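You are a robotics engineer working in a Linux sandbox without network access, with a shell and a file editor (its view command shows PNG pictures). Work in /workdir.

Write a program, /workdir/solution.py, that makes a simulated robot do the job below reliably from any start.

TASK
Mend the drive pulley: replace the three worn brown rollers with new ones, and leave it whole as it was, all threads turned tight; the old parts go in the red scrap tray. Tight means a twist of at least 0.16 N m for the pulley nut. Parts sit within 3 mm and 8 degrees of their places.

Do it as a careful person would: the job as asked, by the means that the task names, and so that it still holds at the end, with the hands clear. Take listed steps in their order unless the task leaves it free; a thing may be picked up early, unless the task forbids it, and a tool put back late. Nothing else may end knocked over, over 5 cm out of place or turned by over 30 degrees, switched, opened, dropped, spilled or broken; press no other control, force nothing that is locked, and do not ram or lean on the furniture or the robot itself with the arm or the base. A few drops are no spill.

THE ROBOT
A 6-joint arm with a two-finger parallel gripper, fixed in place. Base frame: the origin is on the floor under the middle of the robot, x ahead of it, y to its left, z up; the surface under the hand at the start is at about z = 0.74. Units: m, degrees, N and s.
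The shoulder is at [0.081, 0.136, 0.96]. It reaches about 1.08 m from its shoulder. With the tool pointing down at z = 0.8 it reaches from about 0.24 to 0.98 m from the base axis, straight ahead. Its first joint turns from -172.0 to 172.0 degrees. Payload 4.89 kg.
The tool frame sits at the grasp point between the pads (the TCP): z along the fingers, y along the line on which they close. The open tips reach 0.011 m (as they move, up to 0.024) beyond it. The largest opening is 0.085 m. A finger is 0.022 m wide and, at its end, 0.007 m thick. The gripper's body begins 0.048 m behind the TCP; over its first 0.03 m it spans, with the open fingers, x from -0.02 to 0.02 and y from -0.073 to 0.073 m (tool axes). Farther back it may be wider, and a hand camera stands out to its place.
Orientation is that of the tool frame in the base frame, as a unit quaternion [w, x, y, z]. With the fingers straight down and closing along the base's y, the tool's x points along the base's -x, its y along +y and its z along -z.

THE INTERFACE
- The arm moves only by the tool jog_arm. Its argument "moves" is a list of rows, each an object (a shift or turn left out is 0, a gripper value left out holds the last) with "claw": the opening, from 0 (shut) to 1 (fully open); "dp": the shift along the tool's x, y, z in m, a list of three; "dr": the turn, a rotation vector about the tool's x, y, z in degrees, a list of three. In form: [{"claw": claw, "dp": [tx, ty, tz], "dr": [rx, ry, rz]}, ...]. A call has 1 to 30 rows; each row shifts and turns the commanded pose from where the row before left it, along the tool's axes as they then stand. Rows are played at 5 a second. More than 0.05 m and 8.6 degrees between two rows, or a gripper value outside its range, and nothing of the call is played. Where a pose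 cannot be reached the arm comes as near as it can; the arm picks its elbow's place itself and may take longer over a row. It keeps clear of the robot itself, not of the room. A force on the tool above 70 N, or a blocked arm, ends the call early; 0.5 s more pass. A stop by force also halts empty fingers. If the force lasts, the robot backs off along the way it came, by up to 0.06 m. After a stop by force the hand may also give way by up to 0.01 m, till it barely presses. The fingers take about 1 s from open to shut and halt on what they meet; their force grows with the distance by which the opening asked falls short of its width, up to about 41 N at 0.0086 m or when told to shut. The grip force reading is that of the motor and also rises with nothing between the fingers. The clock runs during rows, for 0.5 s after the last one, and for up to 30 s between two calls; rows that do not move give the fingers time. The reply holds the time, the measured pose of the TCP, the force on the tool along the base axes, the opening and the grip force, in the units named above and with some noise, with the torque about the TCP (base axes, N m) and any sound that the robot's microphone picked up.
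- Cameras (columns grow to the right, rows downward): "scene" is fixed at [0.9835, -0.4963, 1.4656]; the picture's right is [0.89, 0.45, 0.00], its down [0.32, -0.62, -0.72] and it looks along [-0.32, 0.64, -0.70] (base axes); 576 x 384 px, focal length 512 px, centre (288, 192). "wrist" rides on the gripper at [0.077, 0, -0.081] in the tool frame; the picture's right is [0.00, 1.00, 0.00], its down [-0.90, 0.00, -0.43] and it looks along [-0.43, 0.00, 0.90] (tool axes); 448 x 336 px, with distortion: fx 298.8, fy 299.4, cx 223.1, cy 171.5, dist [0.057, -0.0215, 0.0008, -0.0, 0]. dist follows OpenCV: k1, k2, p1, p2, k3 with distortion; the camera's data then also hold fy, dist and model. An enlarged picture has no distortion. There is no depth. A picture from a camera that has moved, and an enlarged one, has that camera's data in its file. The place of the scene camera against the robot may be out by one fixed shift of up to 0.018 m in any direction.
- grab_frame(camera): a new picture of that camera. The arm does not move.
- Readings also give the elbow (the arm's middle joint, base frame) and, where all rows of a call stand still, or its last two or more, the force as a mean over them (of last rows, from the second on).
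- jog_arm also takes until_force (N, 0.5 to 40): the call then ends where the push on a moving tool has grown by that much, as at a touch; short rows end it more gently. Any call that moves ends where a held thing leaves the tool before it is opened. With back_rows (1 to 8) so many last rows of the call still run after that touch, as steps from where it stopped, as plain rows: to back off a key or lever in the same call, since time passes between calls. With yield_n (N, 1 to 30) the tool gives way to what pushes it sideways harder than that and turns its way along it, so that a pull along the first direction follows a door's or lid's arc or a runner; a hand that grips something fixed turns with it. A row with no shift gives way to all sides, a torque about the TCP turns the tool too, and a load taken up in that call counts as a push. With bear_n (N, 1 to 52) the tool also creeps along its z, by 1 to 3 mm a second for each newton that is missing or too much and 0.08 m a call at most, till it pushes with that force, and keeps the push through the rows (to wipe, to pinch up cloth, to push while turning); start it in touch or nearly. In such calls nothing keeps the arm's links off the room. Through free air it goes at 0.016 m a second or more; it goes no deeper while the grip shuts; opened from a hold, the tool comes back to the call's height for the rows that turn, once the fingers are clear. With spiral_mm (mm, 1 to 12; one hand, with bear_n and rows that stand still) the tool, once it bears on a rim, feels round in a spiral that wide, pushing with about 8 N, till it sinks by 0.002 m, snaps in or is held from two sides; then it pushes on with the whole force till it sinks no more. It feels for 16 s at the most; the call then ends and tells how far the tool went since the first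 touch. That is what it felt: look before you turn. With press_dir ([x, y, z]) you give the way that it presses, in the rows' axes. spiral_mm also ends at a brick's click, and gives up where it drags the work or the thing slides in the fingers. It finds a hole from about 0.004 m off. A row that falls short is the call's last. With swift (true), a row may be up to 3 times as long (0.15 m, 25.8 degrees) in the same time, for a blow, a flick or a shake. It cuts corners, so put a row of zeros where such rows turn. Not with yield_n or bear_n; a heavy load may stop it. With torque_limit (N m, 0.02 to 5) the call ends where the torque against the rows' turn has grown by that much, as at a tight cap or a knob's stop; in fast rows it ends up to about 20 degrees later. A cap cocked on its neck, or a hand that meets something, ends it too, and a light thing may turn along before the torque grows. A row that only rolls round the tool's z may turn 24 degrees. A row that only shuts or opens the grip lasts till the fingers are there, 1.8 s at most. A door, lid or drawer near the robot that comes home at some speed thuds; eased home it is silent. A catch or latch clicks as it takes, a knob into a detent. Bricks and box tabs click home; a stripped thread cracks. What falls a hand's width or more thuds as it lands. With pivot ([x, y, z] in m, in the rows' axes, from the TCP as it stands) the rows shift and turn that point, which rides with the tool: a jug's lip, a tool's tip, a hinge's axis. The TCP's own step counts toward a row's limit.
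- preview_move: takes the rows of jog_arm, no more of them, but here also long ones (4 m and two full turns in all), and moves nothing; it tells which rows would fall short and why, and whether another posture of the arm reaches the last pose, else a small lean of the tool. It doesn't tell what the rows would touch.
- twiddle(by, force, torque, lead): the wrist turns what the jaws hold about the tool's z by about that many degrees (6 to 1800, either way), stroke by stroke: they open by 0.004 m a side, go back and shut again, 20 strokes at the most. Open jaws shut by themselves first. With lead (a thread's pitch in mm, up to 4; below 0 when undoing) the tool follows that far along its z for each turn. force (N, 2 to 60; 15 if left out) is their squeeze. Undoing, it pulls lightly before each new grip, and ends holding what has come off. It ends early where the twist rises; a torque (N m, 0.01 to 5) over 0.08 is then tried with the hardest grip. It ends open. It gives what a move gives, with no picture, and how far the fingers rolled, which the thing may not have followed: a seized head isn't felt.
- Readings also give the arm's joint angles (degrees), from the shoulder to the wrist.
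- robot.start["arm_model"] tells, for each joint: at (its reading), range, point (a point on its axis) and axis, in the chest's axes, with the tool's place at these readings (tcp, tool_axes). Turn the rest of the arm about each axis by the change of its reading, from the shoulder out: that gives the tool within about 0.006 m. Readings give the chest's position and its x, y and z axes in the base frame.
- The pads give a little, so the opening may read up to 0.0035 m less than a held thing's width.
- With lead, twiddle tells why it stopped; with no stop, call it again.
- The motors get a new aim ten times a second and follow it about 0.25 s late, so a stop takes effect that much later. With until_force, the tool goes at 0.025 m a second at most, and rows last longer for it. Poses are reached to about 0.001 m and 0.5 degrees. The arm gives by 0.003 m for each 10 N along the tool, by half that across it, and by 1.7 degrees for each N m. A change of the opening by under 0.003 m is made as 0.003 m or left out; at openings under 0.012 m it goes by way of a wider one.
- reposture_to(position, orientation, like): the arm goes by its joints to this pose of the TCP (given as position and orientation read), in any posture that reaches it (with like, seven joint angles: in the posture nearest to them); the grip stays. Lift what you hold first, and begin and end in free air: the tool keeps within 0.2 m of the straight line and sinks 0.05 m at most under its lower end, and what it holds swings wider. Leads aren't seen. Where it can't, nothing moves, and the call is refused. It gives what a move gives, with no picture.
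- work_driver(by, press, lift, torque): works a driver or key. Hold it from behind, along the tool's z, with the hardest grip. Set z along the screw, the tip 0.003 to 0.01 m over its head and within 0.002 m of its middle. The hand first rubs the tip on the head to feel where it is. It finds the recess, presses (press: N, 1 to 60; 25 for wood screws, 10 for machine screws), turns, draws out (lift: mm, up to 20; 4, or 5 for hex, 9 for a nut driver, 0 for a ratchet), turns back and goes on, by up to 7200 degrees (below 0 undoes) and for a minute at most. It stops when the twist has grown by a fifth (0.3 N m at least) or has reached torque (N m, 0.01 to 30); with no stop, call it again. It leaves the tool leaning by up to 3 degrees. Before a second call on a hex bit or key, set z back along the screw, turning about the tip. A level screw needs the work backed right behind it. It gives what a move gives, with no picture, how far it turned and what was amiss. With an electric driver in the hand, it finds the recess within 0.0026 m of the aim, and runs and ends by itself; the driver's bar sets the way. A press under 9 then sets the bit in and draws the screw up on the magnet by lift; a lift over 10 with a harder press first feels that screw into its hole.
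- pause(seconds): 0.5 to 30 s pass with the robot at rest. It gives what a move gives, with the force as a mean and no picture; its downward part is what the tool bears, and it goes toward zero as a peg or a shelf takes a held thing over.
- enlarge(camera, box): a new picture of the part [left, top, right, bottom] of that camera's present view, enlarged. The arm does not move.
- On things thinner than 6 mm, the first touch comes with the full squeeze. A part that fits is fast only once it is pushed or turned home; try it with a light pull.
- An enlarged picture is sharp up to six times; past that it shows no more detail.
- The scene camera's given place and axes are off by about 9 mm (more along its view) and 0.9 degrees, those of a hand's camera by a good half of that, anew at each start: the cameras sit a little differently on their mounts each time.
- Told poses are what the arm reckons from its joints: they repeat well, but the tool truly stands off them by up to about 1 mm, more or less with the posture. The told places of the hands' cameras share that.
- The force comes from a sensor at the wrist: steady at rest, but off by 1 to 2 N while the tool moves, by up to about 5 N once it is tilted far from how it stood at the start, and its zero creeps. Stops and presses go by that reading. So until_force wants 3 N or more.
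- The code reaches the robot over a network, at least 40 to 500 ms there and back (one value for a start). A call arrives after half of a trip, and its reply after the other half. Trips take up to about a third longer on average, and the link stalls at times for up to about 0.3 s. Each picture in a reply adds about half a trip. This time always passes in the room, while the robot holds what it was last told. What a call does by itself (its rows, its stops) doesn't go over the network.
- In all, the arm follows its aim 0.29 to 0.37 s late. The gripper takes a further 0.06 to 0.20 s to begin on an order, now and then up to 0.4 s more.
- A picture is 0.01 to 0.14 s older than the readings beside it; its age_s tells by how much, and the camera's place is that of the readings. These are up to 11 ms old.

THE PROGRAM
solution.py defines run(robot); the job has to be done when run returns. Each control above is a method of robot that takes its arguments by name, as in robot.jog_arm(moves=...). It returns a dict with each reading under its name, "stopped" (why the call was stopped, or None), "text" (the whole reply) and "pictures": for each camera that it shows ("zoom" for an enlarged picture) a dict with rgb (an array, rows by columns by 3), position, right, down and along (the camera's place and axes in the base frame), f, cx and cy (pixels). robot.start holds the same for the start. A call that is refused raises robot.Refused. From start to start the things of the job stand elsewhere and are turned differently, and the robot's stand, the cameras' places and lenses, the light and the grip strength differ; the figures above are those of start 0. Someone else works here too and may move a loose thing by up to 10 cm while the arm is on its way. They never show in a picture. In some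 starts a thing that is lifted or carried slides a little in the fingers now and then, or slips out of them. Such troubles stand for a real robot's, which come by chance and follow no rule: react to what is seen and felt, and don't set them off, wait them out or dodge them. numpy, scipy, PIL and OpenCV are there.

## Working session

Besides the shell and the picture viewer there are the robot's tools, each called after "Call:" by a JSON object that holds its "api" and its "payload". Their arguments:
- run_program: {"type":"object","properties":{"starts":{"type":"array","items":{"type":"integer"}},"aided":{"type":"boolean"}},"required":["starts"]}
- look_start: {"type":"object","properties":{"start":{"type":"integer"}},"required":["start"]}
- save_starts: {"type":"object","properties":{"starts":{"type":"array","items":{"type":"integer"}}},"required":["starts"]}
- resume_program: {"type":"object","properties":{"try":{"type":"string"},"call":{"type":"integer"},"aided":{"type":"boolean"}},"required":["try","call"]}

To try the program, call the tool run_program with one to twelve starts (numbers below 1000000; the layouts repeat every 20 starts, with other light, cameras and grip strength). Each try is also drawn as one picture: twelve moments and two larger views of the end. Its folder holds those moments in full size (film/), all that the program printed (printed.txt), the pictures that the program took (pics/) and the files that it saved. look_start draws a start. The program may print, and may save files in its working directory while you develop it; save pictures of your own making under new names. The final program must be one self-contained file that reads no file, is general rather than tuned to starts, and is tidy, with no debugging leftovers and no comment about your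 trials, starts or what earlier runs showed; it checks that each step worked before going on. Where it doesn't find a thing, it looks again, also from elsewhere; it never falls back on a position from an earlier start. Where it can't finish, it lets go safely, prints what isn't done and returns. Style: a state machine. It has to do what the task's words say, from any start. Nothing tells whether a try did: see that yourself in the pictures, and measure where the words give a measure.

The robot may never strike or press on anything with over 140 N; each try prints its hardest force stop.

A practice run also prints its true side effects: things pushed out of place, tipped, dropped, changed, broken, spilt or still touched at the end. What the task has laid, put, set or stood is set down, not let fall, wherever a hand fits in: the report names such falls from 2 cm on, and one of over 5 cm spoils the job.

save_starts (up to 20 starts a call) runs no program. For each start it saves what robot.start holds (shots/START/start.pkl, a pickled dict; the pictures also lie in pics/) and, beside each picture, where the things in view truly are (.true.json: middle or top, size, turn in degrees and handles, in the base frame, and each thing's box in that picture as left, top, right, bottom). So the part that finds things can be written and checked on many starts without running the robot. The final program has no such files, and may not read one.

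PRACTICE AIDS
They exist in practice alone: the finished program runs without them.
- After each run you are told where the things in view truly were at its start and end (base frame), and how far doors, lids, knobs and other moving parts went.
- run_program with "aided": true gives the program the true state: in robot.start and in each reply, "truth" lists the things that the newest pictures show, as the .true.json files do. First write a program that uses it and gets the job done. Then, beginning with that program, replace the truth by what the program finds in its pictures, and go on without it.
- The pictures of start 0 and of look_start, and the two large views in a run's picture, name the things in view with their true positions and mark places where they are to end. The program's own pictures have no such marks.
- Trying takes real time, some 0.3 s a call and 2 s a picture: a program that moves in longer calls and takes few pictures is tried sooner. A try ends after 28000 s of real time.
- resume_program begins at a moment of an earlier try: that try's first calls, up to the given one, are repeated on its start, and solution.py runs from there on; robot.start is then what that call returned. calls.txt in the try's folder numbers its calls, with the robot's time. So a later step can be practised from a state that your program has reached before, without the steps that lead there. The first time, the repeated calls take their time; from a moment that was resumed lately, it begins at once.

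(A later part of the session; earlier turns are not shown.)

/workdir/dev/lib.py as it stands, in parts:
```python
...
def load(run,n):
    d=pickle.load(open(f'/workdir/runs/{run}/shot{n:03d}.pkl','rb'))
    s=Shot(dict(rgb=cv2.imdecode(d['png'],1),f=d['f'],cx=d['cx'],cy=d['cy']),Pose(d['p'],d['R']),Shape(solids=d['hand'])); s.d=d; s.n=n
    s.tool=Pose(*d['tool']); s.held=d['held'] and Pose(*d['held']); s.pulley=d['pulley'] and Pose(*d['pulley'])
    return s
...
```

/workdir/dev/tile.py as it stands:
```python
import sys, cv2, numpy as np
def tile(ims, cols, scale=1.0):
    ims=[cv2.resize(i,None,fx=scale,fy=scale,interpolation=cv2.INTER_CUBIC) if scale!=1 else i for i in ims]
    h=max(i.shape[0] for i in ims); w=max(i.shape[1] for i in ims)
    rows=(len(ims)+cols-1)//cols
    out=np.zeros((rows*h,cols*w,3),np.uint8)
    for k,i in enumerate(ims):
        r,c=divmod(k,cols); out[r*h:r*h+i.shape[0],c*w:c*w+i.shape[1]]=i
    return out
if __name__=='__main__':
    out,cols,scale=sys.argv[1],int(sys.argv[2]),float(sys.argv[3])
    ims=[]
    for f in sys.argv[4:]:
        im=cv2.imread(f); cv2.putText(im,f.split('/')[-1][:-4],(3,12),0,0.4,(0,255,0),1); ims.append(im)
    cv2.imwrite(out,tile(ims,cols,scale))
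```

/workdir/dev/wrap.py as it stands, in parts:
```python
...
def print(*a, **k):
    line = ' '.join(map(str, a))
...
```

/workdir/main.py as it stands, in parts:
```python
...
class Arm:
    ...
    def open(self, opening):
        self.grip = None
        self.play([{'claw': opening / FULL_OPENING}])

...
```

```bash
cd /workdir; sed -n 1,290p src/e_job.py
```

```text
# ----------------------------------------------------------------------------------------------------------- the job

HIGH, LOW, TRAVEL = 320.0, 160.0, 136.0     # heights of the TCP over the bench: overview, close view, carrying
ON_A_LEVEL = (6, 6, 1e-3, 1e-3, 1e-3, 10)   # how far a pose may be off: shifts and turns along x, y and z
LYING = (6, 6, 3, 3, 3, 10)
ANYWHERE = (6, 6, 15, 12, 12, 12)
SEEN = 0.45                                 # the least coverage at which a thing counts as seen
TRIES = 8


@dataclass(eq=False)
class Part:
    kind: Kind
    pose: Pose = None       # where it was last seen or set down
    seated: bool = False    # it sits in its place on the pulley
    spot: np.ndarray = None  # the place on the mat that is kept for it


@dataclass(eq=False)
class Step:
    part: Part
    goal: str               # 'mat', 'tray' or 'pulley'
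    seat: Pose = None       # the part's place on the pulley
    tries: int = 0

    def __str__(self):
        return f'{self.part.kind.name} to the {self.goal}'


class Job:
    """The state machine: each state is a method that does one thing, checks it, and returns the next state."""

    def __init__(self, robot):
        self.robot = robot
        self.arm = Arm(robot)
        self.eyes = Eyes(robot, self.arm)
        self.bench = BENCH
        self.pulley = None
        self.nut, self.spacer, self.plate, self.tray = (Part(kind) for kind in (NUT, SPACER, PLATE, TRAY))
        self.parts = [self.nut, self.spacer, self.plate, self.tray]
        self.steps = [Step(part, 'mat') for part in (self.nut, self.spacer, self.plate)]
        self.opened = False         # the plate has been off and the steps for the rollers are known
        self.threaded = True        # the nut is on its thread
        self.scrapped = []
        self.overviews, self.places, self.bare = [], None, None
        self.first_shot = None      # the shot in which the present part was found
        self.hold = None            # the tool's pose for taking the part
        self.held = None            # the part's pose in the tool's frame
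        self.target = None          # the part's pose once it is set down
        self.idle_push = 0.0        # the force reading with nothing touched

    def run(self):
        state = self.find_pulley
        while state:
            try:
                state = state()
            except Slipped:
                state = self.after_slip
            except Bumped:
                state = self.after_bump
            except (Stuck, self.robot.Refused) as reason:
                state = self.give_up(reason)

    @property
    def step(self):
        return self.steps[0]

    @property
    def part(self):
        return self.steps[0].part

    # ------------------------------------------------------------------------------------------ what is where

    def look(self, target, height, half, roll=None, slant=8.0, opening=None):
        """Go to that height over the target and take a shot of it."""
        roll = np.clip(roll_of(self.arm.pose), -100, 100) if roll is None else roll
        view = self.eyes.viewpoint(target, self.bench + height, roll, slant)
        self.arm.travel(view, self.bench + max(height, TRAVEL), opening=opening, settle=True)
        return self.eyes.wrist(target, half)

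    def surroundings(self, part):
        """The solids of all known things but this one."""
        others = [other.kind.shape.at(other.pose) for other in self.parts if other is not part and other.pose]
        return join([HOUSING.at(self.pulley), *others]).plain()

    def seat_of(self, kind):
        return self.pulley.moved(Z * kind.seat)

    def pocket(self, number):
        """The pose of a roller in that pocket."""
        out = bearing(self.pulley.yaw + 60 * number)
        return Pose.from_axes(self.pulley.p + POCKET_RADIUS * out + POCKET_HEIGHT * Z, Z, np.cross(Z, out))

    def over_pulley(self, place, margin=0.0):
        return length(level(place - self.pulley.p)) < RIM_RADIUS + margin

    def taken(self, place, part):
        """Whether another part is known to be at that place."""
        return any(length(other.pose.p - place) < 13 for other in self.parts
                   if other is not part and other.pose and other.kind.radius < 20)

    def free_spot(self, part):
        """A place on the bare mat with room for the part and the hand, near the pulley and within reach."""
        bare = self.bare.copy()
        for other in self.parts:
            for place in (other.spot, other.pose.p if other.pose else None) if other is not part else ():
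                if place is not None:
                    bare &= np.linalg.norm(level(self.places - place), axis=-1) > 1.4 * other.kind.radius
        room = 3.0 * cv2.distanceTransform(np.pad(bare, 1).astype(np.uint8), cv2.DIST_L2, 5)[1:-1, 1:-1]
        need = part.kind.radius + 8
        cost = np.linalg.norm(self.places - self.pulley.p, axis=-1) + 4 * np.maximum(max(need, 35) + 15 - room, 0)
        for place in self.places[room > need][np.argsort(cost[room > need])]:
            if within_reach(tool_pose(place + Z * TRAVEL + unit(level(place)) * 25, 0)):
                return np.append(place[:2], self.bench)
        raise Stuck(f'no room on the mat for the {part.kind.name}')

    def hints(self, part, shots, centre, half):
        """Places where the shots show something like the part, the likeliest first."""
        found = []
        for shot in shots:
            found += spots(shot, part.kind, np.append(centre[:2], self.bench + part.kind.half + 4), half, 8)
            if part.kind.radius < 20 and self.over_pulley(centre, half):
                found += spots(shot, part.kind, self.pulley.p + Z * (RIM_TOP + 4), RIM_RADIUS, 8)
        places = []
        for _, place in sorted(found, key=lambda spot: -spot[0]):
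            if not self.taken(place, part) and all(length(place - other) > 1.5 * part.kind.radius for other in places):
                places.append(place)
        return places

    def sightings(self, part):
        """Places to look at for the part, each with the height to look from: where it was, then wherever it seems."""
        centre = part.pose.p if part.pose else self.pulley.p
        if part.pose:
            yield centre, TRAVEL
        else:
            yield from ((place, HIGH) for place in self.hints(part, self.overviews, centre, 360)[:2])
        for roll, half in ((0, 140), (0, 360), (120, 360), (-120, 360)):
            shot = self.look(centre, HIGH, half, roll, 20, FULL_OPENING)
            yield from ((place, HIGH) for place in self.hints(part, [shot], centre, half)[:3])
        yield from ((place, HIGH) for place in self.hints(part, [self.eyes.scene()], self.pulley.p, 500)[:3])

    def recognise(self, part, shot, place):
        """The part's pose in a close shot of that place, or None."""
        kind, hiders = part.kind, self.surroundings(part)
        if part.pose and length(part.pose.p - place) < 1:
            coverage, pose = match(shot, kind.shape, [part.pose], 5, ON_A_LEVEL, hiders)
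            if coverage > SEEN + 0.15 and shot.colour_share(kind, pose, hiders) > 0.2:
                return pose
        best, best_coverage = None, SEEN
        for spot in self.hints(part, [shot], place, kind.radius + 30)[:2]:
            floor = spot[2] - kind.half - 4
            poses = [Pose(shot.on_level(shot.project(spot), floor + rest_height(kind, R)), R) for R in resting_turns(kind)]
            coverage, pose = match(shot, kind.shape, poses, 4 + kind.radius / 4, LYING, hiders)
            if coverage > best_coverage and not self.taken(pose.p, part):
                best, best_coverage = pose, coverage
        return best

    def find(self, part):
        """Look for the part until it is seen, note its pose, and return the shot."""
        for place, height in self.sightings(part):
            shot = self.look(place, height + (60 if part is self.tray and height < HIGH else 0), part.kind.radius + 35)
            pose = self.recognise(part, shot, place)
            if pose:
                self.note(part, pose)
                return shot
        raise Stuck(f'the {part.kind.name} is nowhere to be seen')

    def note(self, part, pose):
        """Take the pose as the part's, turned as nearly like its last one as its symmetry allows."""
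        period = part.kind.period
        if part.pose and period:
            options = [Pose(pose.p, pose.R @ turn(Z * spin)) for spin in np.arange(0, 360, period)]
            pose = min(options, key=lambda option: angle_between(option.x, part.pose.x))
        if part is self.tray:
            for roller in self.scrapped:
                roller.pose = pose * part.pose.inverse() * roller.pose
        part.pose = pose

    # ------------------------------------------------------------------------------------------ getting to know the place

    def find_pulley(self):
        height = BENCH + PLATE.seat
        guesses = [place for _, place in spots(self.eyes.scene(), PULLEY, np.append(SHOULDER[:2], height), 950, 3)]
        patrol = [np.append(SHOULDER[:2], height) + 650 * bearing(angle) for angle in (0, -30, 30, -60, 60, -90, 90)]
        for guess in guesses + patrol:
            shot = self.look(guess, HIGH, 300, 0, 20, FULL_OPENING)
            for _, place in spots(shot, PULLEY, guess, 300, 2):
                close = self.look(place, HIGH, 80, 0, 20)
                rough = sweep(close, PULLEY.shape, [Pose(place)], 25)[0]
                poses = [Pose(rough.p, R) for R in resting_turns(PULLEY)]
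                coverage, pose = match(close, PULLEY.shape, poses, 5, LYING)
                if coverage > SEEN:
                    self.pulley = Pose.upright(np.append(pose.p[:2], BENCH), pose.yaw)
                    return self.survey
        raise Stuck('the drive pulley is nowhere to be seen')

    def survey(self):
        """See the pulley from three sides, feel its height, and so learn where it and the wrist camera truly are."""
        plate, close = self.seat_of(PLATE), []
        for roll, heights in ((120, (HIGH, LOW)), (-120, (LOW, HIGH)), (0, (HIGH, LOW))):
            for height in heights:
                shot = self.look(plate.p, height, 300 if height == HIGH else 68, roll, 15 if height == HIGH else 24)
                (self.overviews if height == HIGH else close).append(shot)
        shots = close + self.overviews
        starts = [match(shot, PULLEY.shape, [plate], 20, LYING)[1] for shot in shots]
        spread = (20, 20, 0, 0, 0, 5, 6, 6, 6, 1, 1, 1)
        plate = fit(shots, PULLEY.shape, plate, spread, starts=starts)[0]
        top = NUT.seat + NUT.half
        touch = tool_pose(plate.p + Z * (top - PLATE.seat + tip_reach(0)), 0)
        self.arm.move(touch.moved(Z * 20), opening=0)
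        left = self.arm.feel(touch, 10, force=3.0)
        self.arm.move(touch.moved(Z * 25))
        if left is None:
            raise Stuck('the pulley nut is not where the pictures show it')
        self.bench += left
        plate, self.eyes.fix = fit(shots, PULLEY.shape, plate.moved(Z * left), spread, starts=starts)
        for shot in shots:
            shot.camera *= self.eyes.fix
        if min(shot.coverage(PULLEY.shape, plate) for shot in close) < SEEN - 0.1:
            raise Stuck('the views of the pulley do not agree')
        self.pulley = plate.moved(-Z * PLATE.seat)
        for part in (self.nut, self.spacer, self.plate):
            part.pose, part.seated = self.seat_of(part.kind), True
        poses = [Pose(self.nut.pose.p, R) for R in resting_turns(NUT) if R[2, 2] > 0.9]
        self.nut.pose = match(close[-1], NUT.shape, poses, 1, ON_A_LEVEL)[1]
        self.places, self.bare = bare_mat(self.overviews, self.pulley.p)
        for part in (self.plate, self.spacer, self.nut):
            part.spot = self.free_spot(part)
        return self.next_step

    def inspect(self):
        """Look into the open pulley, find the worn rollers, and plan the rest of the job."""
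        for roll in (None, 60, -60):
            shot = self.look(self.pulley.p + Z * POCKET_HEIGHT, LOW, 68, roll, 10, FULL_OPENING)
            hiders = HOUSING.at(self.pulley).plain()
            shares = [shot.colour_share(WORN, self.pocket(number), hiders) for number in range(6)]
            order = np.argsort(shares)[::-1]
            if shares[order[2]] > 2 * shares[order[3]] + 0.1:
                break
        else:
            raise Stuck('the worn rollers cannot be told from the others')
        worn = sorted(order[:3])
        rollers = [Part(WORN if number in worn else SOUND, self.pocket(number), True) for number in range(6)]
        fresh = [Part(NEW) for _ in worn]
        self.parts += rollers + fresh
        self.steps = [Step(rollers[number], 'tray') for number in worn]
        self.steps += [Step(roller, 'pulley', self.pocket(number)) for roller, number in zip(fresh, worn)]
        self.steps += [Step(part, 'pulley', self.seat_of(part.kind)) for part in (self.plate, self.spacer, self.nut)]
        self.opened = True
        return self.next_step

    # ------------------------------------------------------------------------------------------ taking a part

    def next_step(self):
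        if not self.steps:
            return self.finish if self.opened else self.inspect
        if self.step.goal == 'tray' and not self.tray.pose:
            self.find(self.tray)
        return self.locate

    def locate(self):
        self.step.tries += 1
        if self.step.tries > TRIES:
            raise Stuck(f'too many tries at: {self.step}')
        self.first_shot = None if self.part.seated else self.find(self.part)
        return self.approach

    def holds(self, part):
        """The tool's poses in which it can take the part just as it has to be fitted."""
        kind, pose = part.kind, part.pose
        if kind.rolls:
            axes = [(y, unit(-Z + y * y[2])) for y in (pose.z, -pose.z)]
        else:
            z = pose.z if kind.two_way and pose.z[2] < 0 else -pose.z
            z = -Z if angle_between(z, -Z) < 6 else z
            axes = [(unit(np.cross(z, pose.R @ bearing(spin))), z) for spin in np.arange(90, 450, kind.period or 30)]
        holds = [Pose.from_axes(pose.p - z * (tip_reach(kind.width) - kind.depth), y, z) for y, z in axes]
        return [leaned(hold, pose.p) for hold in holds if angle_between(hold.z, -Z) < 30]

    def best_hold(self, part, roll=0.0):
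        """Of the holds within the wrist's range, one with room for the fingers and a roll near the given one."""
        around, points = self.surroundings(part), hand_points(part.kind.opening)
        holds = [hold for hold in self.holds(part) if abs(roll_of(hold)) < ROLL_LIMIT]
        if not holds:
            raise Stuck(f'the {part.kind.name} cannot be taken as it lies')
        return min(holds, key=lambda hold: abs(roll_of(hold) - roll) - 60 * min(around.distance(hold.apply(points)), 3))

    def wanted_roll(self):
        """The roll at which to take the present part: the nut is taken so as to leave the wrist a long stroke."""
```

```bash
cd /workdir; sed -n 290,560p src/e_job.py; cat dev/wrap.py dev/lib.py dev/mk.sh dev/ed.py
```

```text
        """The roll at which to take the present part: the nut is taken so as to leave the wrist a long stroke."""
        if self.part is not self.nut or not self.threaded:
            return 0.0
        return ROLL_LIMIT if self.step.goal == 'mat' else -ROLL_LIMIT

    def approach(self):
        """Hover over the part and take a second look, which gives its height and shows that it is still there."""
        part, kind = self.part, self.part.kind
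        hold = self.best_hold(part, self.wanted_roll())
        hover = hold.moved(-hold.z * 30)
        if self.over_pulley(hold.p):
            hover = hover.raised_to(max(hover.p[2], self.bench + SHAFT_TOP + 20))
        self.arm.travel(hover, self.bench + TRAVEL, opening=kind.opening, settle=True)
        shot, hiders = self.eyes.wrist(part.pose.p, kind.radius + 14), self.surroundings(part)
        if part.seated:
            coverage, pose = match(shot, kind.shape, [part.pose], 3, ON_A_LEVEL, hiders)
            if part is self.nut:
                pose = Pose(part.pose.p, pose.R)
        else:
            own = match(shot, kind.shape, [part.pose], 10, LYING, hiders)[1]
            shots = [self.first_shot, shot]
            pose = fit(shots, kind.shape, part.pose, ANYWHERE, hiders, starts=[part.pose, own])[0]
            coverage = min(view.coverage(kind.shape, pose, hiders) for view in shots)
        if coverage < SEEN - 0.1:
            part.seated = part is self.nut and self.threaded
            return self.locate
        self.note(part, pose)
        self.hold = self.best_hold(part, roll_of(hover))
        return self.grasp

    def grasp(self):
        part, kind, hold = self.part, self.part.kind, self.hold
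        hover = hold.moved(-hold.z * ((hold.p - self.arm.pose.p) @ hold.z))
        if length(hover.p - self.arm.pose.p) > 6 or length(turn_vector(hover.R.T @ self.arm.pose.R)) > 5:
            self.arm.move(hover)
        left = self.arm.feel(hold, 0)
        if left is None or left < 2.5:
            self.idle_push = self.arm.push
            self.arm.shut()
            if abs(self.arm.width - kind.width) < 1.5:
                self.arm.grip = self.arm.width
                self.held = self.arm.pose.inverse() * part.pose
                self.held = self.held.moved(-Y * self.held.p[1])
                if part is self.nut and self.threaded:
                    return self.unscrew if self.step.goal == 'mat' else self.screw_on
                return self.carry
            self.arm.open(max(kind.opening, self.arm.width + 5))
        self.arm.move(hover)
        return self.locate

    # ------------------------------------------------------------------------------------------ setting it down

    def tool_for(self, target):
        """The tool's pose that brings the held part to the target, with as little roll as the part's symmetry allows."""
        kind, options = self.part.kind, []
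        for spin in np.arange(0, 360, 180 if kind.rolls else kind.period or 30):
            if kind.rolls:
                tool = Pose.from_axes(target.p, turn(Z * spin) @ target.z, -Z)
            else:
                tool = Pose(target.p, target.R @ turn(Z * spin) @ self.held.R.T if kind.period
                            else Pose.from_axes(target.p, bearing(spin), -Z).R)
            axis = tool.R @ self.held.z
            tool = tool.turned(swing(axis, target.z * np.sign(axis @ target.z)))
            options.append(tool.moved(-tool.R @ self.held.p))
        return options

    def goal_pose(self):
        """Where the held part is to go."""
        part, step = self.part, self.step
        if step.goal == 'pulley':
            return step.seat
        if step.goal == 'mat':
            return Pose.upright(part.spot + Z * part.kind.half, part.pose.yaw)
        self.find(self.tray)
        places = [self.tray.pose.apply(np.array([x, y, 0.0])) for x in (-32, 0, 32) for y in (-18, 18)]
        free = [place for place in places if all(length(level(place - old.pose.p)) > 30 for old in self.scrapped)]
        place = min(free or places, key=lambda place: length(level(place - SHOULDER)))
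        place[2] = self.bench + 4 + part.kind.radius
        return Pose.from_axes(place, Z, tool_pose(place, 0).y)

    def carry(self):
        """Lift the part clear and bring it over its goal."""
        part = self.part
        part.seated = False
        self.arm.move(self.arm.pose.moved(-self.arm.pose.z * 30).raised_to(self.bench + TRAVEL + 2))
        self.target = self.goal_pose()
        options = [tool for tool in self.tool_for(self.target) if abs(roll_of(tool)) < ROLL_LIMIT]
        if part is self.plate:
            self.hold = options[0]
        elif part is self.nut and self.step.goal == 'pulley':
            self.hold = min(options, key=roll_of)
        else:
            self.hold = min(options, key=lambda tool: abs(roll_of(tool)))
        self.hold = leaned(self.hold, self.target.p)
        above = self.bench + SHAFT_TOP + 8 + part.kind.half - self.target.p[2]
        on_shaft = self.step.goal == 'pulley' and not part.kind.rolls
        self.arm.travel(self.hold.moved(Z * (above if on_shaft else 28)), self.bench + TRAVEL, settle=True)
        return self.place

    def see_in_hand(self):
        """Check how the part sits in the fingers, where it may have slid."""
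        kind, tool = self.part.kind, self.arm.pose
        shot, expected = self.eyes.wrist((tool * self.held).p, kind.radius + 12), tool * self.held
        hiders = self.surroundings(self.part)
        coverage, pose = match(shot, kind.shape, [expected], 1, (0.7, 0.4, 0.3, 0.3, 0.5, 2), hiders, tool.R)
        if not kind.rolls and (coverage < SEEN + 0.1 or length(pose.p - expected.p) > 1.5):
            slid = [expected.moved(tool.z * slide) for slide in (0, 2, 4, 6)]
            other = match(shot, kind.shape, slid, 6, (4, 0.5, 3, 1, 10, 5), hiders, tool.R)
            if other[0] > max(coverage, SEEN - 0.1):
                coverage, pose = other
        if coverage > SEEN - 0.1:
            self.held = tool.inverse() * pose

    def place(self):
        part, step = self.part, self.step
        if step.goal == 'pulley':
            self.see_in_hand()
        hold = min(self.tool_for(self.target), key=lambda tool: length(turn_vector(tool.R.T @ self.hold.R)))
        hold = leaned(hold, self.target.p)
        hover = hold.moved(-hold.z * ((hold.p - self.arm.pose.p) @ hold.z))
        if length(hover.p - self.arm.pose.p) > 3 or length(turn_vector(hover.R.T @ self.arm.pose.R)) > 3:
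            self.arm.move(hover)
        if part is self.nut and step.goal == 'pulley':
            self.hold = hold
            return self.start_nut
        dithers = [(0, 0)] + ([(1, 0), (-1, 0), (0, 1), (0, -1), (2, 0), (-2, 0)] if step.goal == 'pulley' else [])
        for x, y in dithers:
            aim = hold.moved(0.9 * (x * hold.x + y * hold.y))
            left = self.arm.feel(aim, 7, force=7.0 if part is self.plate and step.goal == 'pulley' else 4.5)
            if left is not None and left < (2.2 if step.goal == 'pulley' else 8):
                return self.release
            self.arm.move(self.arm.pose.moved(-hold.z * 5))
        step.tries += 1
        if step.tries > TRIES:
            raise Stuck(f'too many tries at: {step}')
        if step.goal == 'mat':
            self.bare &= np.linalg.norm(self.places - part.spot, axis=-1) > part.kind.radius + 10
            part.spot = self.free_spot(part)
        return self.carry

    def release(self):
        """Let go, draw back, and see that the part lies where it should."""
        part, step, kind = self.part, self.step, self.part.kind
        part.pose = self.arm.pose * self.held
        self.arm.open(self.arm.width + (5.5 if kind.rolls else 9))
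        back = self.arm.pose.moved(-self.arm.pose.z * 32)
        if self.over_pulley(back.p):
            back = back.raised_to(max(back.p[2], self.bench + SHAFT_TOP + 25))
        self.arm.move(back, settle=True)
        shot = self.eyes.wrist(part.pose.p, kind.radius + 14)
        expected = part.pose.raised_to(self.target.p[2])
        coverage, pose = match(shot, kind.shape, [expected], 6, (4, 4, 0, 2, 2, 6), self.surroundings(part))
        if coverage > SEEN - 0.1:
            self.note(part, pose)
        if step.goal == 'pulley':
            askew = min(angle_between(pose.z, step.seat.z), angle_between(pose.z, -step.seat.z))
            part.seated = coverage > SEEN - 0.1 and length(pose.p - step.seat.p) < 2.5 and askew < 7
            if not part.seated:
                return self.locate
        if step.goal == 'tray':
            self.scrapped.append(part)
        self.steps.pop(0)
        return self.next_step

    # ------------------------------------------------------------------------------------------ the nut

    def stroke(self, angle, step, **options):
        """Turn the held nut along its thread and follow its pose; tell whether the whole turn was made."""
        before = roll_of(self.arm.pose)
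        whole = self.arm.play(self.arm.screw_rows(angle, step), **options)
        turned = roll_of(self.arm.pose) - before
        self.nut.pose = self.nut.pose.turned(-Z * turned).moved(-Z * PITCH * turned / 360)
        return whole

    def on_thread(self):
        """Pull lightly at the held nut and tell whether the thread holds it."""
        for pulls in (1, 2):
            self.arm.play([{'dp': [0.0, 0.0, -0.002]}] + still(1))
            if self.arm.push < self.idle_push - 3.0:
                self.arm.play([{'dp': [0.0, 0.0, 0.002 * pulls]}])
                return True
        return False

    def regrip(self):
        """Open, turn the hand back, and take the nut anew; tell whether it is held by its flats."""
        self.arm.open(NUT.opening)
        self.arm.move(self.best_hold(self.nut, self.wanted_roll()))
        self.idle_push = self.arm.push
        self.arm.shut()
        if abs(self.arm.width - NUT.width) < 1.5:
            self.arm.grip = self.arm.width
            self.held = self.arm.pose.inverse() * self.nut.pose
            return True
        self.arm.open(NUT.opening)
        self.arm.move(self.arm.pose.moved(Z * 25))
        return False

    def unscrew(self):
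        self.stroke(-ROLL_LIMIT - roll_of(self.arm.pose), 23)
        self.threaded = self.on_thread()
        if not self.threaded:
            return self.carry
        if self.nut.pose.p[2] > self.bench + SHAFT_TOP + 2 * NUT.half:
            raise Stuck('the pulley nut does not come off')
        return self.unscrew if self.regrip() else self.locate

    def start_nut(self):
        """Rest the nut on the end of the thread and turn it till the thread holds it."""
        hold = self.hold.raised_to(self.hold.p[2] + 7.6)
        for x, y in ((0, 0), (1, 0), (-1, 0), (0, 1), (0, -1)):
            self.idle_push = self.arm.push
            left = self.arm.feel(hold.moved(0.9 * (x * hold.x + y * hold.y)), 3)
            if left is not None and left < 2.0:
                self.nut.pose = Pose(self.step.seat.p + Z * (7.6 + left), (self.arm.pose * self.held).R)
                self.arm.play([{'dp': [0.0, 0.0, 0.001]}])
                self.stroke(ROLL_LIMIT - roll_of(self.arm.pose), 15, torque_limit=0.15)
                self.threaded = self.nut.seated = self.on_thread()
                if self.threaded:
                    return self.screw_on if self.regrip() else self.locate
            self.arm.move(hold.moved(Z * 8))
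        self.step.tries += 1
        if self.step.tries > TRIES:
            raise Stuck('the pulley nut does not take the thread')
        return self.carry

    def screw_on(self):
        gap = self.nut.pose.p[2] - self.step.seat.p[2]
        if gap < -3:
            raise Stuck('the pulley nut turns without getting tight')
        if not self.stroke(ROLL_LIMIT - roll_of(self.arm.pose), 23 if gap > 2.2 else 8, torque_limit=0.1):
            return self.tighten
        return self.screw_on if self.regrip() else self.locate

    def tighten(self):
        if roll_of(self.arm.pose) > 100 and not self.regrip():
            return self.locate
        for _ in range(25):
            self.arm.play(self.arm.screw_rows(2, 2) + still(2))
            if self.arm.twist > TIGHTEN_TO:
                break
        else:
            return self.screw_on
        self.arm.open(NUT.opening)
        self.steps.pop(0)
        return self.next_step

    # ------------------------------------------------------------------------------------------ troubles and endings

    def after_slip(self):
        part = self.part
        part.seated = False
        part.pose = Pose(np.append(self.arm.pose.p[:2], self.bench + part.kind.half), part.pose.R)
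        return self.locate

    def after_bump(self):
        raise Stuck('the hand met something on its way')

    def finish(self):
        self.arm.move(drawn_in(self.arm.pose.raised_to(self.bench + LOW + 60)))
        print('Done: the worn rollers are in the tray, the new ones are in, and the nut is tight.')

    def give_up(self, reason):
        print(f'Not finished: {reason}. Still to do:', '; '.join(map(str, self.steps)))


def run(robot):
    Job(robot).run()


# ===== development wrapper =====
import pickle as _pickle, time as _time, traceback as _tb
_G = dict(t=0.0, truth=[], n=0, shots=[], calls=0)
_print = print; _log = []
def print(*a, **k):
    line = ' '.join(map(str, a))
    with open('log.txt', 'a') as f: f.write(line + '\n')
    if any(w in line for w in ('AFTER_', 'Not finished', 'Done', 'END', 'Traceback', 'RIGHT_')): _print(line[:1600])
_NAMES = {'worn roller': 'worn brown roller', 'new roller': 'new blue roller', 'scrap tray': 'red scrap tray', 'drive pulley': 'ramp plate'}
def _f(v, d=1): return '[' + ' '.join(f'{x:.{d}f}' for x in v) + ']'
class _Robot:
    def __init__(s, robot):
        s._r = robot; s.Refused = robot.Refused; s.start = robot.start
    def __getattr__(s, name):
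        def call(**kw):
            r = getattr(s._r, name)(**kw); _G['calls'] += 1
            if 'time' in r: _G['t'] = r['time']
            if r.get('pictures'): _G['truth'] = r.get('truth') or []
            if name == 'jog_arm' and (VERBOSE or r['stopped'] and 'as much as was asked' not in r['stopped']):
                print(f"      c{_G['calls']} t{r['time']} jog{len(kw['moves'])} p{_f(np.array(r['position'])*1e3)} j7 {r['joint angles'][6]} F{_f(r['force'])} Tz {r['torque'][2]} w {r['gripper_width']*1e3:.1f} {(r['stopped'] or '')[:110]}")
            if name == 'jog_arm':
                for l in r['text'].split('\n'):
                    if 'sound' in l.lower() or 'microphone' in l.lower() or 'hear' in l.lower(): print('      SOUND', _G['t'], l[:150])
            return r
        return call
def _true(kind, p):
    T = [t for t in _G['truth'] if t['name'] == _NAMES.get(kind.name, kind.name) and 'centre' in t]
    if not T: return 'no truth'
    t = min(T, key=lambda t: length(np.array(t['centre']) * 1e3 - p))
    return f"err{_f(p - np.array(t['centre']) * 1e3)} yaw {t['yaw']:.0f} tilt {t['tilt']}"
_shot_init = Shot.__init__
def _init(s, picture, camera, hand):
    _shot_init(s, picture, camera, hand); s.n = _G['calls']
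    _pickle.dump(dict(png=cv2.imencode('.png', picture['rgb'])[1], f=picture['f'], cx=picture['cx'], cy=picture['cy'], p=camera.p, R=camera.R, hand=hand.solids, truth=_G['truth'],
                      tool=(_G['job'].arm.pose.p, _G['job'].arm.pose.R), width=_G['job'].arm.width, state=_G.get('state'), step=str(_G['job'].steps[0]) if _G['job'].steps else '',
                      parts=[(q.kind.name, q.pose and (q.pose.p, q.pose.R)) for q in _G['job'].parts], pulley=_G['job'].pulley and (_G['job'].pulley.p, _G['job'].pulley.R),
                      held=_G['job'].held and (_G['job'].held.p, _G['job'].held.R)), open(f'shot{s.n:03d}.pkl', 'wb'))
Shot.__init__ = _init
_match = match
def match(shot, shape, poses, *a, **k):
    c, pose = _match(shot, shape, poses, *a, **k)
    kinds = [q for q in (NUT, SPACER, PLATE, WORN, NEW, TRAY, PULLEY) if q.shape is shape]
    if kinds: print(f"    s{shot.n} {kinds[0].name} cov {c:.2f} at{_f(pose.p)} d{_f(pose.p - poses[0].p)} yaw {pose.yaw:.1f} axis{_f(pose.z, 2)} {_true(kinds[0], pose.p) if shot.n == _G['calls'] else ''}")
    return c, pose
_fit = fit
def fit(shots, shape, pose, spread, hiders=Shape(), *a, **k):
    r = _fit(shots, shape, pose, spread, hiders, *a, **k)
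    if len(shots) > 1:
        kind = [q for q in (NUT, SPACER, PLATE, WORN, NEW, TRAY, PULLEY) if q.shape is shape]
        print(f"    joint at{_f(r[0].p)} yaw {r[0].yaw:.1f} axis{_f(r[0].z, 2)}", _true(kind[0], r[0].p) if kind else '', f"fix{_f(r[1].p, 2)}{_f(turn_vector(r[1].R), 2)}" if len(spread) > 6 else 'cov' + _f([s.coverage(shape, r[0], hiders) for s in shots], 2))
    return r
_feel = Arm.feel
def _feel2(s, goal, *a, **k):
    left = _feel(s, goal, *a, **k); print(f"    feel left {left if left is None else round(left, 1)} off{_f(s.pose.p - goal.p)} F {s.push}"); return left
Arm.feel = _feel2
def _trace(name):
    old = getattr(Job, name)
    def new(s, *a):
        _G['state'] = name
        print(f"{_G['t']:.0f}s c{_G['calls']} {name.upper()} {s.steps[0] if s.steps else ''} w {s.arm.width:.1f} z {s.arm.pose.p[2]:.1f} roll {roll_of(s.arm.pose):.0f} F {s.arm.push} T {s.arm.twist}")
        if name == STOP_AT: return None
        return old(s, *a)
    setattr(Job, name, new)
for _n in 'find_pulley survey inspect locate approach grasp carry place release unscrew start_nut screw_on tighten after_slip after_bump finish give_up right_part check'.split():
    if hasattr(Job, _n): _trace(_n)
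def run(robot):
    job = Job(_Robot(robot)); _G['job'] = job
    try: job.run()
    except Exception: print(_tb.format_exc()[-1500:] + 'Traceback')
    print('END t', _G['t'], 'bench', round(job.bench, 2), 'calls', _G['calls'])
    if job.bare is not None: cv2.imwrite('bare.png', job.bare.astype(np.uint8) * 255)
import sys,pickle,json,glob,os,time,numpy as np,cv2
PARTS=[f for f in sorted(glob.glob('/workdir/src/[a-z]_*.py'))]
exec(compile(''.join(open(f).read() for f in PARTS),'/workdir/main.py','exec'))
open('/workdir/main.py','w').write(''.join(open(f).read() for f in PARTS))
from tile import tile
KINDS={k.name:k for k in (NUT,SPACER,PLATE,WORN,NEW,SOUND,TRAY,PULLEY)}
TN={'worn brown roller':WORN,'new blue roller':NEW,'red scrap tray':TRAY,'pulley nut':NUT,'spacer ring':SPACER,'ramp plate':PLATE,'white roller':SOUND}
def load(run,n):
    d=pickle.load(open(f'/workdir/runs/{run}/shot{n:03d}.pkl','rb'))
    s=Shot(dict(rgb=cv2.imdecode(d['png'],1),f=d['f'],cx=d['cx'],cy=d['cy']),Pose(d['p'],d['R']),Shape(solids=d['hand'])); s.d=d; s.n=n
    s.tool=Pose(*d['tool']); s.held=d['held'] and Pose(*d['held']); s.pulley=d['pulley'] and Pose(*d['pulley'])
    return s
def numbers(run): return sorted(int(os.path.basename(f)[4:-4]) for f in glob.glob(f'/workdir/runs/{run}/shot*.pkl'))
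def draw(shot,items=(),k=1.0,hiders=Shape(),label=''):
    im=cv2.resize(shot.rgb[...,::-1].astype(np.uint8),None,fx=k,fy=k,interpolation=cv2.INTER_CUBIC if k>1 else cv2.INTER_AREA)
    for (shape,pose),col in zip(items,[(0,255,0),(255,0,255),(0,255,255),(255,255,0)]*5):
        for u,v in (shot.outline(shape,pose,hiders)[1]+.5)*k-.5: cv2.circle(im,(int(u*16),int(v*16)),16,col,-1,cv2.LINE_AA,4)
    cv2.putText(im,f"{shot.n} {shot.d['state']} {label}",(3,12),0,0.4,(0,255,0),1)
    return im
def truths(shot,name): return [t for t in shot.d['truth'] if t['name']==name and 'centre' in t]
#!/bin/bash
# mk.sh [STOP_AT] [VERBOSE]   builds solution.py with the development wrapper; mk.sh final builds it without
cd /workdir; cat src/[a-z]_*.py > main.py
if [ "$1" = final ]; then cp main.py solution.py; else { cat main.py; echo; echo "STOP_AT='$1'; VERBOSE=${2:-0}"; cat dev/wrap.py; } > solution.py; fi
python3 -m py_compile solution.py && wc -l main.py
def sub(name, *pairs):
    p=f'/workdir/src/{name}.py'; s=open(p).read()
    for a,b in zip(pairs[::2],pairs[1::2]):
        assert s.count(a)==1,(s.count(a),a)
        s=s.replace(a,b)
    open(p,'w').write(s)
```

```bash
cd /workdir; ls runs; ls dev; grep -n "LOCATE\|AFTER\|Not fin" runs/012_start8/log.txt | head -40; ls runs/012_start8 | head -30; head -c 1500 runs/012_start8/calls.txt
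```

```text
002_start0
003_start0
004_start0
005_start0
006_start0
007_start0
008_start0
009_start0
010_start0
010_start1
010_start17
010_start8
011_start0
012_start0
012_start1
012_start8
base.py
e1.py
e2.py
e3.py
e4.py
e5.py
e6.py
e7.py
ed.py
h1.py
lib.py
m1.py
m2.py
m3.py
m4.py
m5.py
meas.py
mk.sh
par1.pkl
par2.pkl
pp.sh
tile.py
wrap.py
25:32s c20 LOCATE pulley nut to the mat w 0.0 z 884.8 roll -0 F -0.2 T -0.02
96:153s c75 LOCATE spacer ring to the mat w 28.3 z 800.3 roll 13 F -0.3 T 0.0
114:174s c85 LOCATE ramp plate to the mat w 30.8 z 798.4 roll -10 F 0.0 T 0.0
136:203s c99 LOCATE worn roller to the tray w 85.1 z 1059.4 roll 5 F 0.9 T 0.01
156:229s c111 LOCATE worn roller to the tray w 20.7 z 808.7 roll -0 F -0.2 T 0.02
176:255s c123 LOCATE worn roller to the tray w 19.9 z 808.9 roll -0 F -0.1 T 0.02
184:264s c127 LOCATE worn roller to the tray w 19.9 z 854.0 roll 27 F -0.5 T 0.01
204:286s c139 LOCATE new roller to the pulley w 20.7 z 808.9 roll -0 F 0.2 T 0.02
216:304s c151 LOCATE new roller to the pulley w 23.9 z 791.1 roll -163 F -0.4 T -0.14
235:330s c169 LOCATE new roller to the pulley w 23.6 z 801.9 roll -2 F 0.3 T 0.0
258:354s c182 LOCATE new roller to the pulley w 20.7 z 859.3 roll 88 F -0.1 T 0.0
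272:372s c190 LOCATE new roller to the pulley w 23.9 z 803.3 roll 64 F -0.4 T 0.03
283:382s c196 LOCATE new roller to the pulley w 23.9 z 808.5 roll 63 F -0.1 T 0.01
290:388s c200 LOCATE new roller to the pulley w 23.9 z 801.4 roll 62 F -0.2 T 0.02
301:398s c206 LOCATE new roller to the pulley w 23.9 z 801.0 roll 65 F 0.4 T 0.01
312:408s c212 LOCATE new roller to the pulley w 23.9 z 806.3 roll 64 F 0.1 T 0.0
319:413s c216 LOCATE new roller to the pulley w 23.9 z 805.3 roll 64 F 0.1 T 0.02
332:427s c224 LOCATE new roller to the pulley w 24.9 z 805.3 roll 62 F 0.0 T 0.02
345:441s c232 LOCATE new roller to the pulley w 24.9 z 806.5 roll 62 F -0.1 T 0.02
347:Not finished: too many tries at: new roller to the pulley. Still to do: new roller to the pulley; new roller to the pulley; ramp plate to the pulley; spacer ring to the pulley; pulley nut to the pulley
bare.png
calls.txt
film
film.png
log.txt
pics
printed.txt
shot001.pkl
shot003.pkl
shot005.pkl
shot007.pkl
shot009.pkl
shot011.pkl
shot013.pkl
shot015.pkl
shot017.pkl
shot022.pkl
shot075.pkl
shot077.pkl
shot085.pkl
shot087.pkl
shot095.pkl
shot097.pkl
shot099.pkl
shot101.pkl
shot106.pkl
shot111.pkl
shot113.pkl
shot118.pkl
shot123.pkl
1 0.2 s grab_frame
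2 3.9 s jog_arm
3 4.3 s enlarge
4 6.1 s jog_arm
5 6.4 s enlarge
6 9.6 s jog_arm
7 10.0 s enlarge
8 12.3 s jog_arm
9 12.7 s enlarge
10 16.5 s jog_arm
11 17.0 s enlarge
12 19.3 s jog_arm
13 19.7 s enlarge
14 22.6 s jog_arm
15 22.9 s enlarge
16 25.3 s jog_arm
17 25.7 s enlarge
18 28.4 s jog_arm
19 31.4 s jog_arm
20 32.5 s jog_arm
21 35.7 s jog_arm
22 36.0 s enlarge
23 39.5 s jog_arm
24 41.1 s jog_arm
25 44.6 s jog_arm
26 46.0 s jog_arm
27 47.2 s jog_arm
28 48.8 s jog_arm
29 52.5 s jog_arm
30 54.1 s jog_arm
31 57.9 s jog_arm
32 59.3 s jog_arm
33 60.5 s jog_arm
34 62.1 s jog_arm
35 65.9 s jog_arm
36 67.5 s jog_arm
37 71.2 s jog_arm
38 72.6 s jog_arm
39 73.7 s jog_arm
40 75.3 s jog_arm
41 79.3 s jog_arm
42 81.0 s jog_arm
43 85.0 s jog_arm
44 86.4 s jog_arm
45 87.5 s jog_arm
46 89.1 s jog_arm
47 92.9 s jog_arm
48 94.5 s jog_arm
49 98.4 s jog_arm
50 99.7 s jog_arm
51 100.9 s jog_arm
52 102.4 s jog_arm
53 106.2 s jog_arm
54 107.7 s jog_arm
55 111.5 s jog_arm
56 112.8 s jog_arm
57 114.0 s jog_arm
58 115.6 s jog_arm
59 119.5 s jog_arm
60 121.1 s jog_arm
61 124.8 s jog_arm
62 126.2 s jog_arm
63 127.4 s jog_arm
64 129.0 s jog_arm
65 132.8 s jog_arm
66 134.3 s jog_arm
67 138.1 s jog_arm
68 139.5 s jog_arm
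69 140.8 s jog_arm
70 142.0 s jog_arm
71 146.8 s jog_arm
72 150.1 s jog_arm
73 151.5 s jog_arm
74 153.0 s jog_arm
75 153.3 s enlarge
76 156.7 s jog_arm
77 157.0 s enlarge
78 160.5 s jog_arm
79 162.2 s jog_arm
80 163.6 s jog_arm
81 167.1 s jog_arm
82 170.7 s jog_arm
83 1
```

```bash
cd /workdir; python3 - <<'E'
import pickle,pprint
d=pickle.load(open('shots/0/start.pkl','rb'))
pprint.pprint(d['arm_model']); print(d['text'][:1500])
E
```

```text
{'at': [-8.87, 0.43, 0.0, 104.0, 104.47, 89.99, -8.85],
 'axis': [[0.0, 0.0, 1.0],
          [0.1542, 0.988, 0.0],
          [0.0, 0.0, 0.0],
          [0.1542, 0.988, 0.0],
          [-0.1542, -0.988, 0.0],
          [-0.988, 0.1542, -0.0007],
          [0.0008, 0.0001, -1.0]],
 'point': [[0.06, 0.0, 0.0],
           [0.0813, 0.1363, 0.0],
           [0.0813, 0.1363, 0.0],
           [0.0642, 0.0064, 0.425],
           [0.4393, -0.0521, 0.3273],
           [0.4589, 0.0734, 0.3273],
           [0.5578, 0.0579, 0.2274]],
 'range': [[-170.0, 170.0],
           [-95.0, 112.0],
           [0.0, 0.0],
           [2.0, 164.0],
           [-66.0, 273.0],
           [-170.0, 170.0],
           [-175.0, 175.0]],
 'slides': [False, False, False, False, False, False, False],
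 'tcp': [0.5579, 0.058, 0.0854],
 'tool_axes': [[-1.0, 0.0004, -0.0008],
               [0.0004, 1.0, 0.0001],
               [0.0008, 0.0001, -1.0]]}
time: 0.0
position: [0.5577, 0.058, 1.0454]
orientation: [0.0, 0.0, 1.0, 0.0]
force: [0.0, 0.0, 0.0]
torque: [0.0, 0.0, 0.0]
gripper_width: 0.0851
gripper_force: 0.1
joint angles: [-8.9, 0.4, 0.0, 104.0, 104.5, 90.0, -8.9]
elbow: [0.0642, 0.0058, 1.3851]
chest position: [-0.0, 0.0001, 0.9598]
chest axes: [[1.0, 0.0, 0.0], [0.0, 1.0, 0.0], [0.0, 0.0, 1.0]]
```

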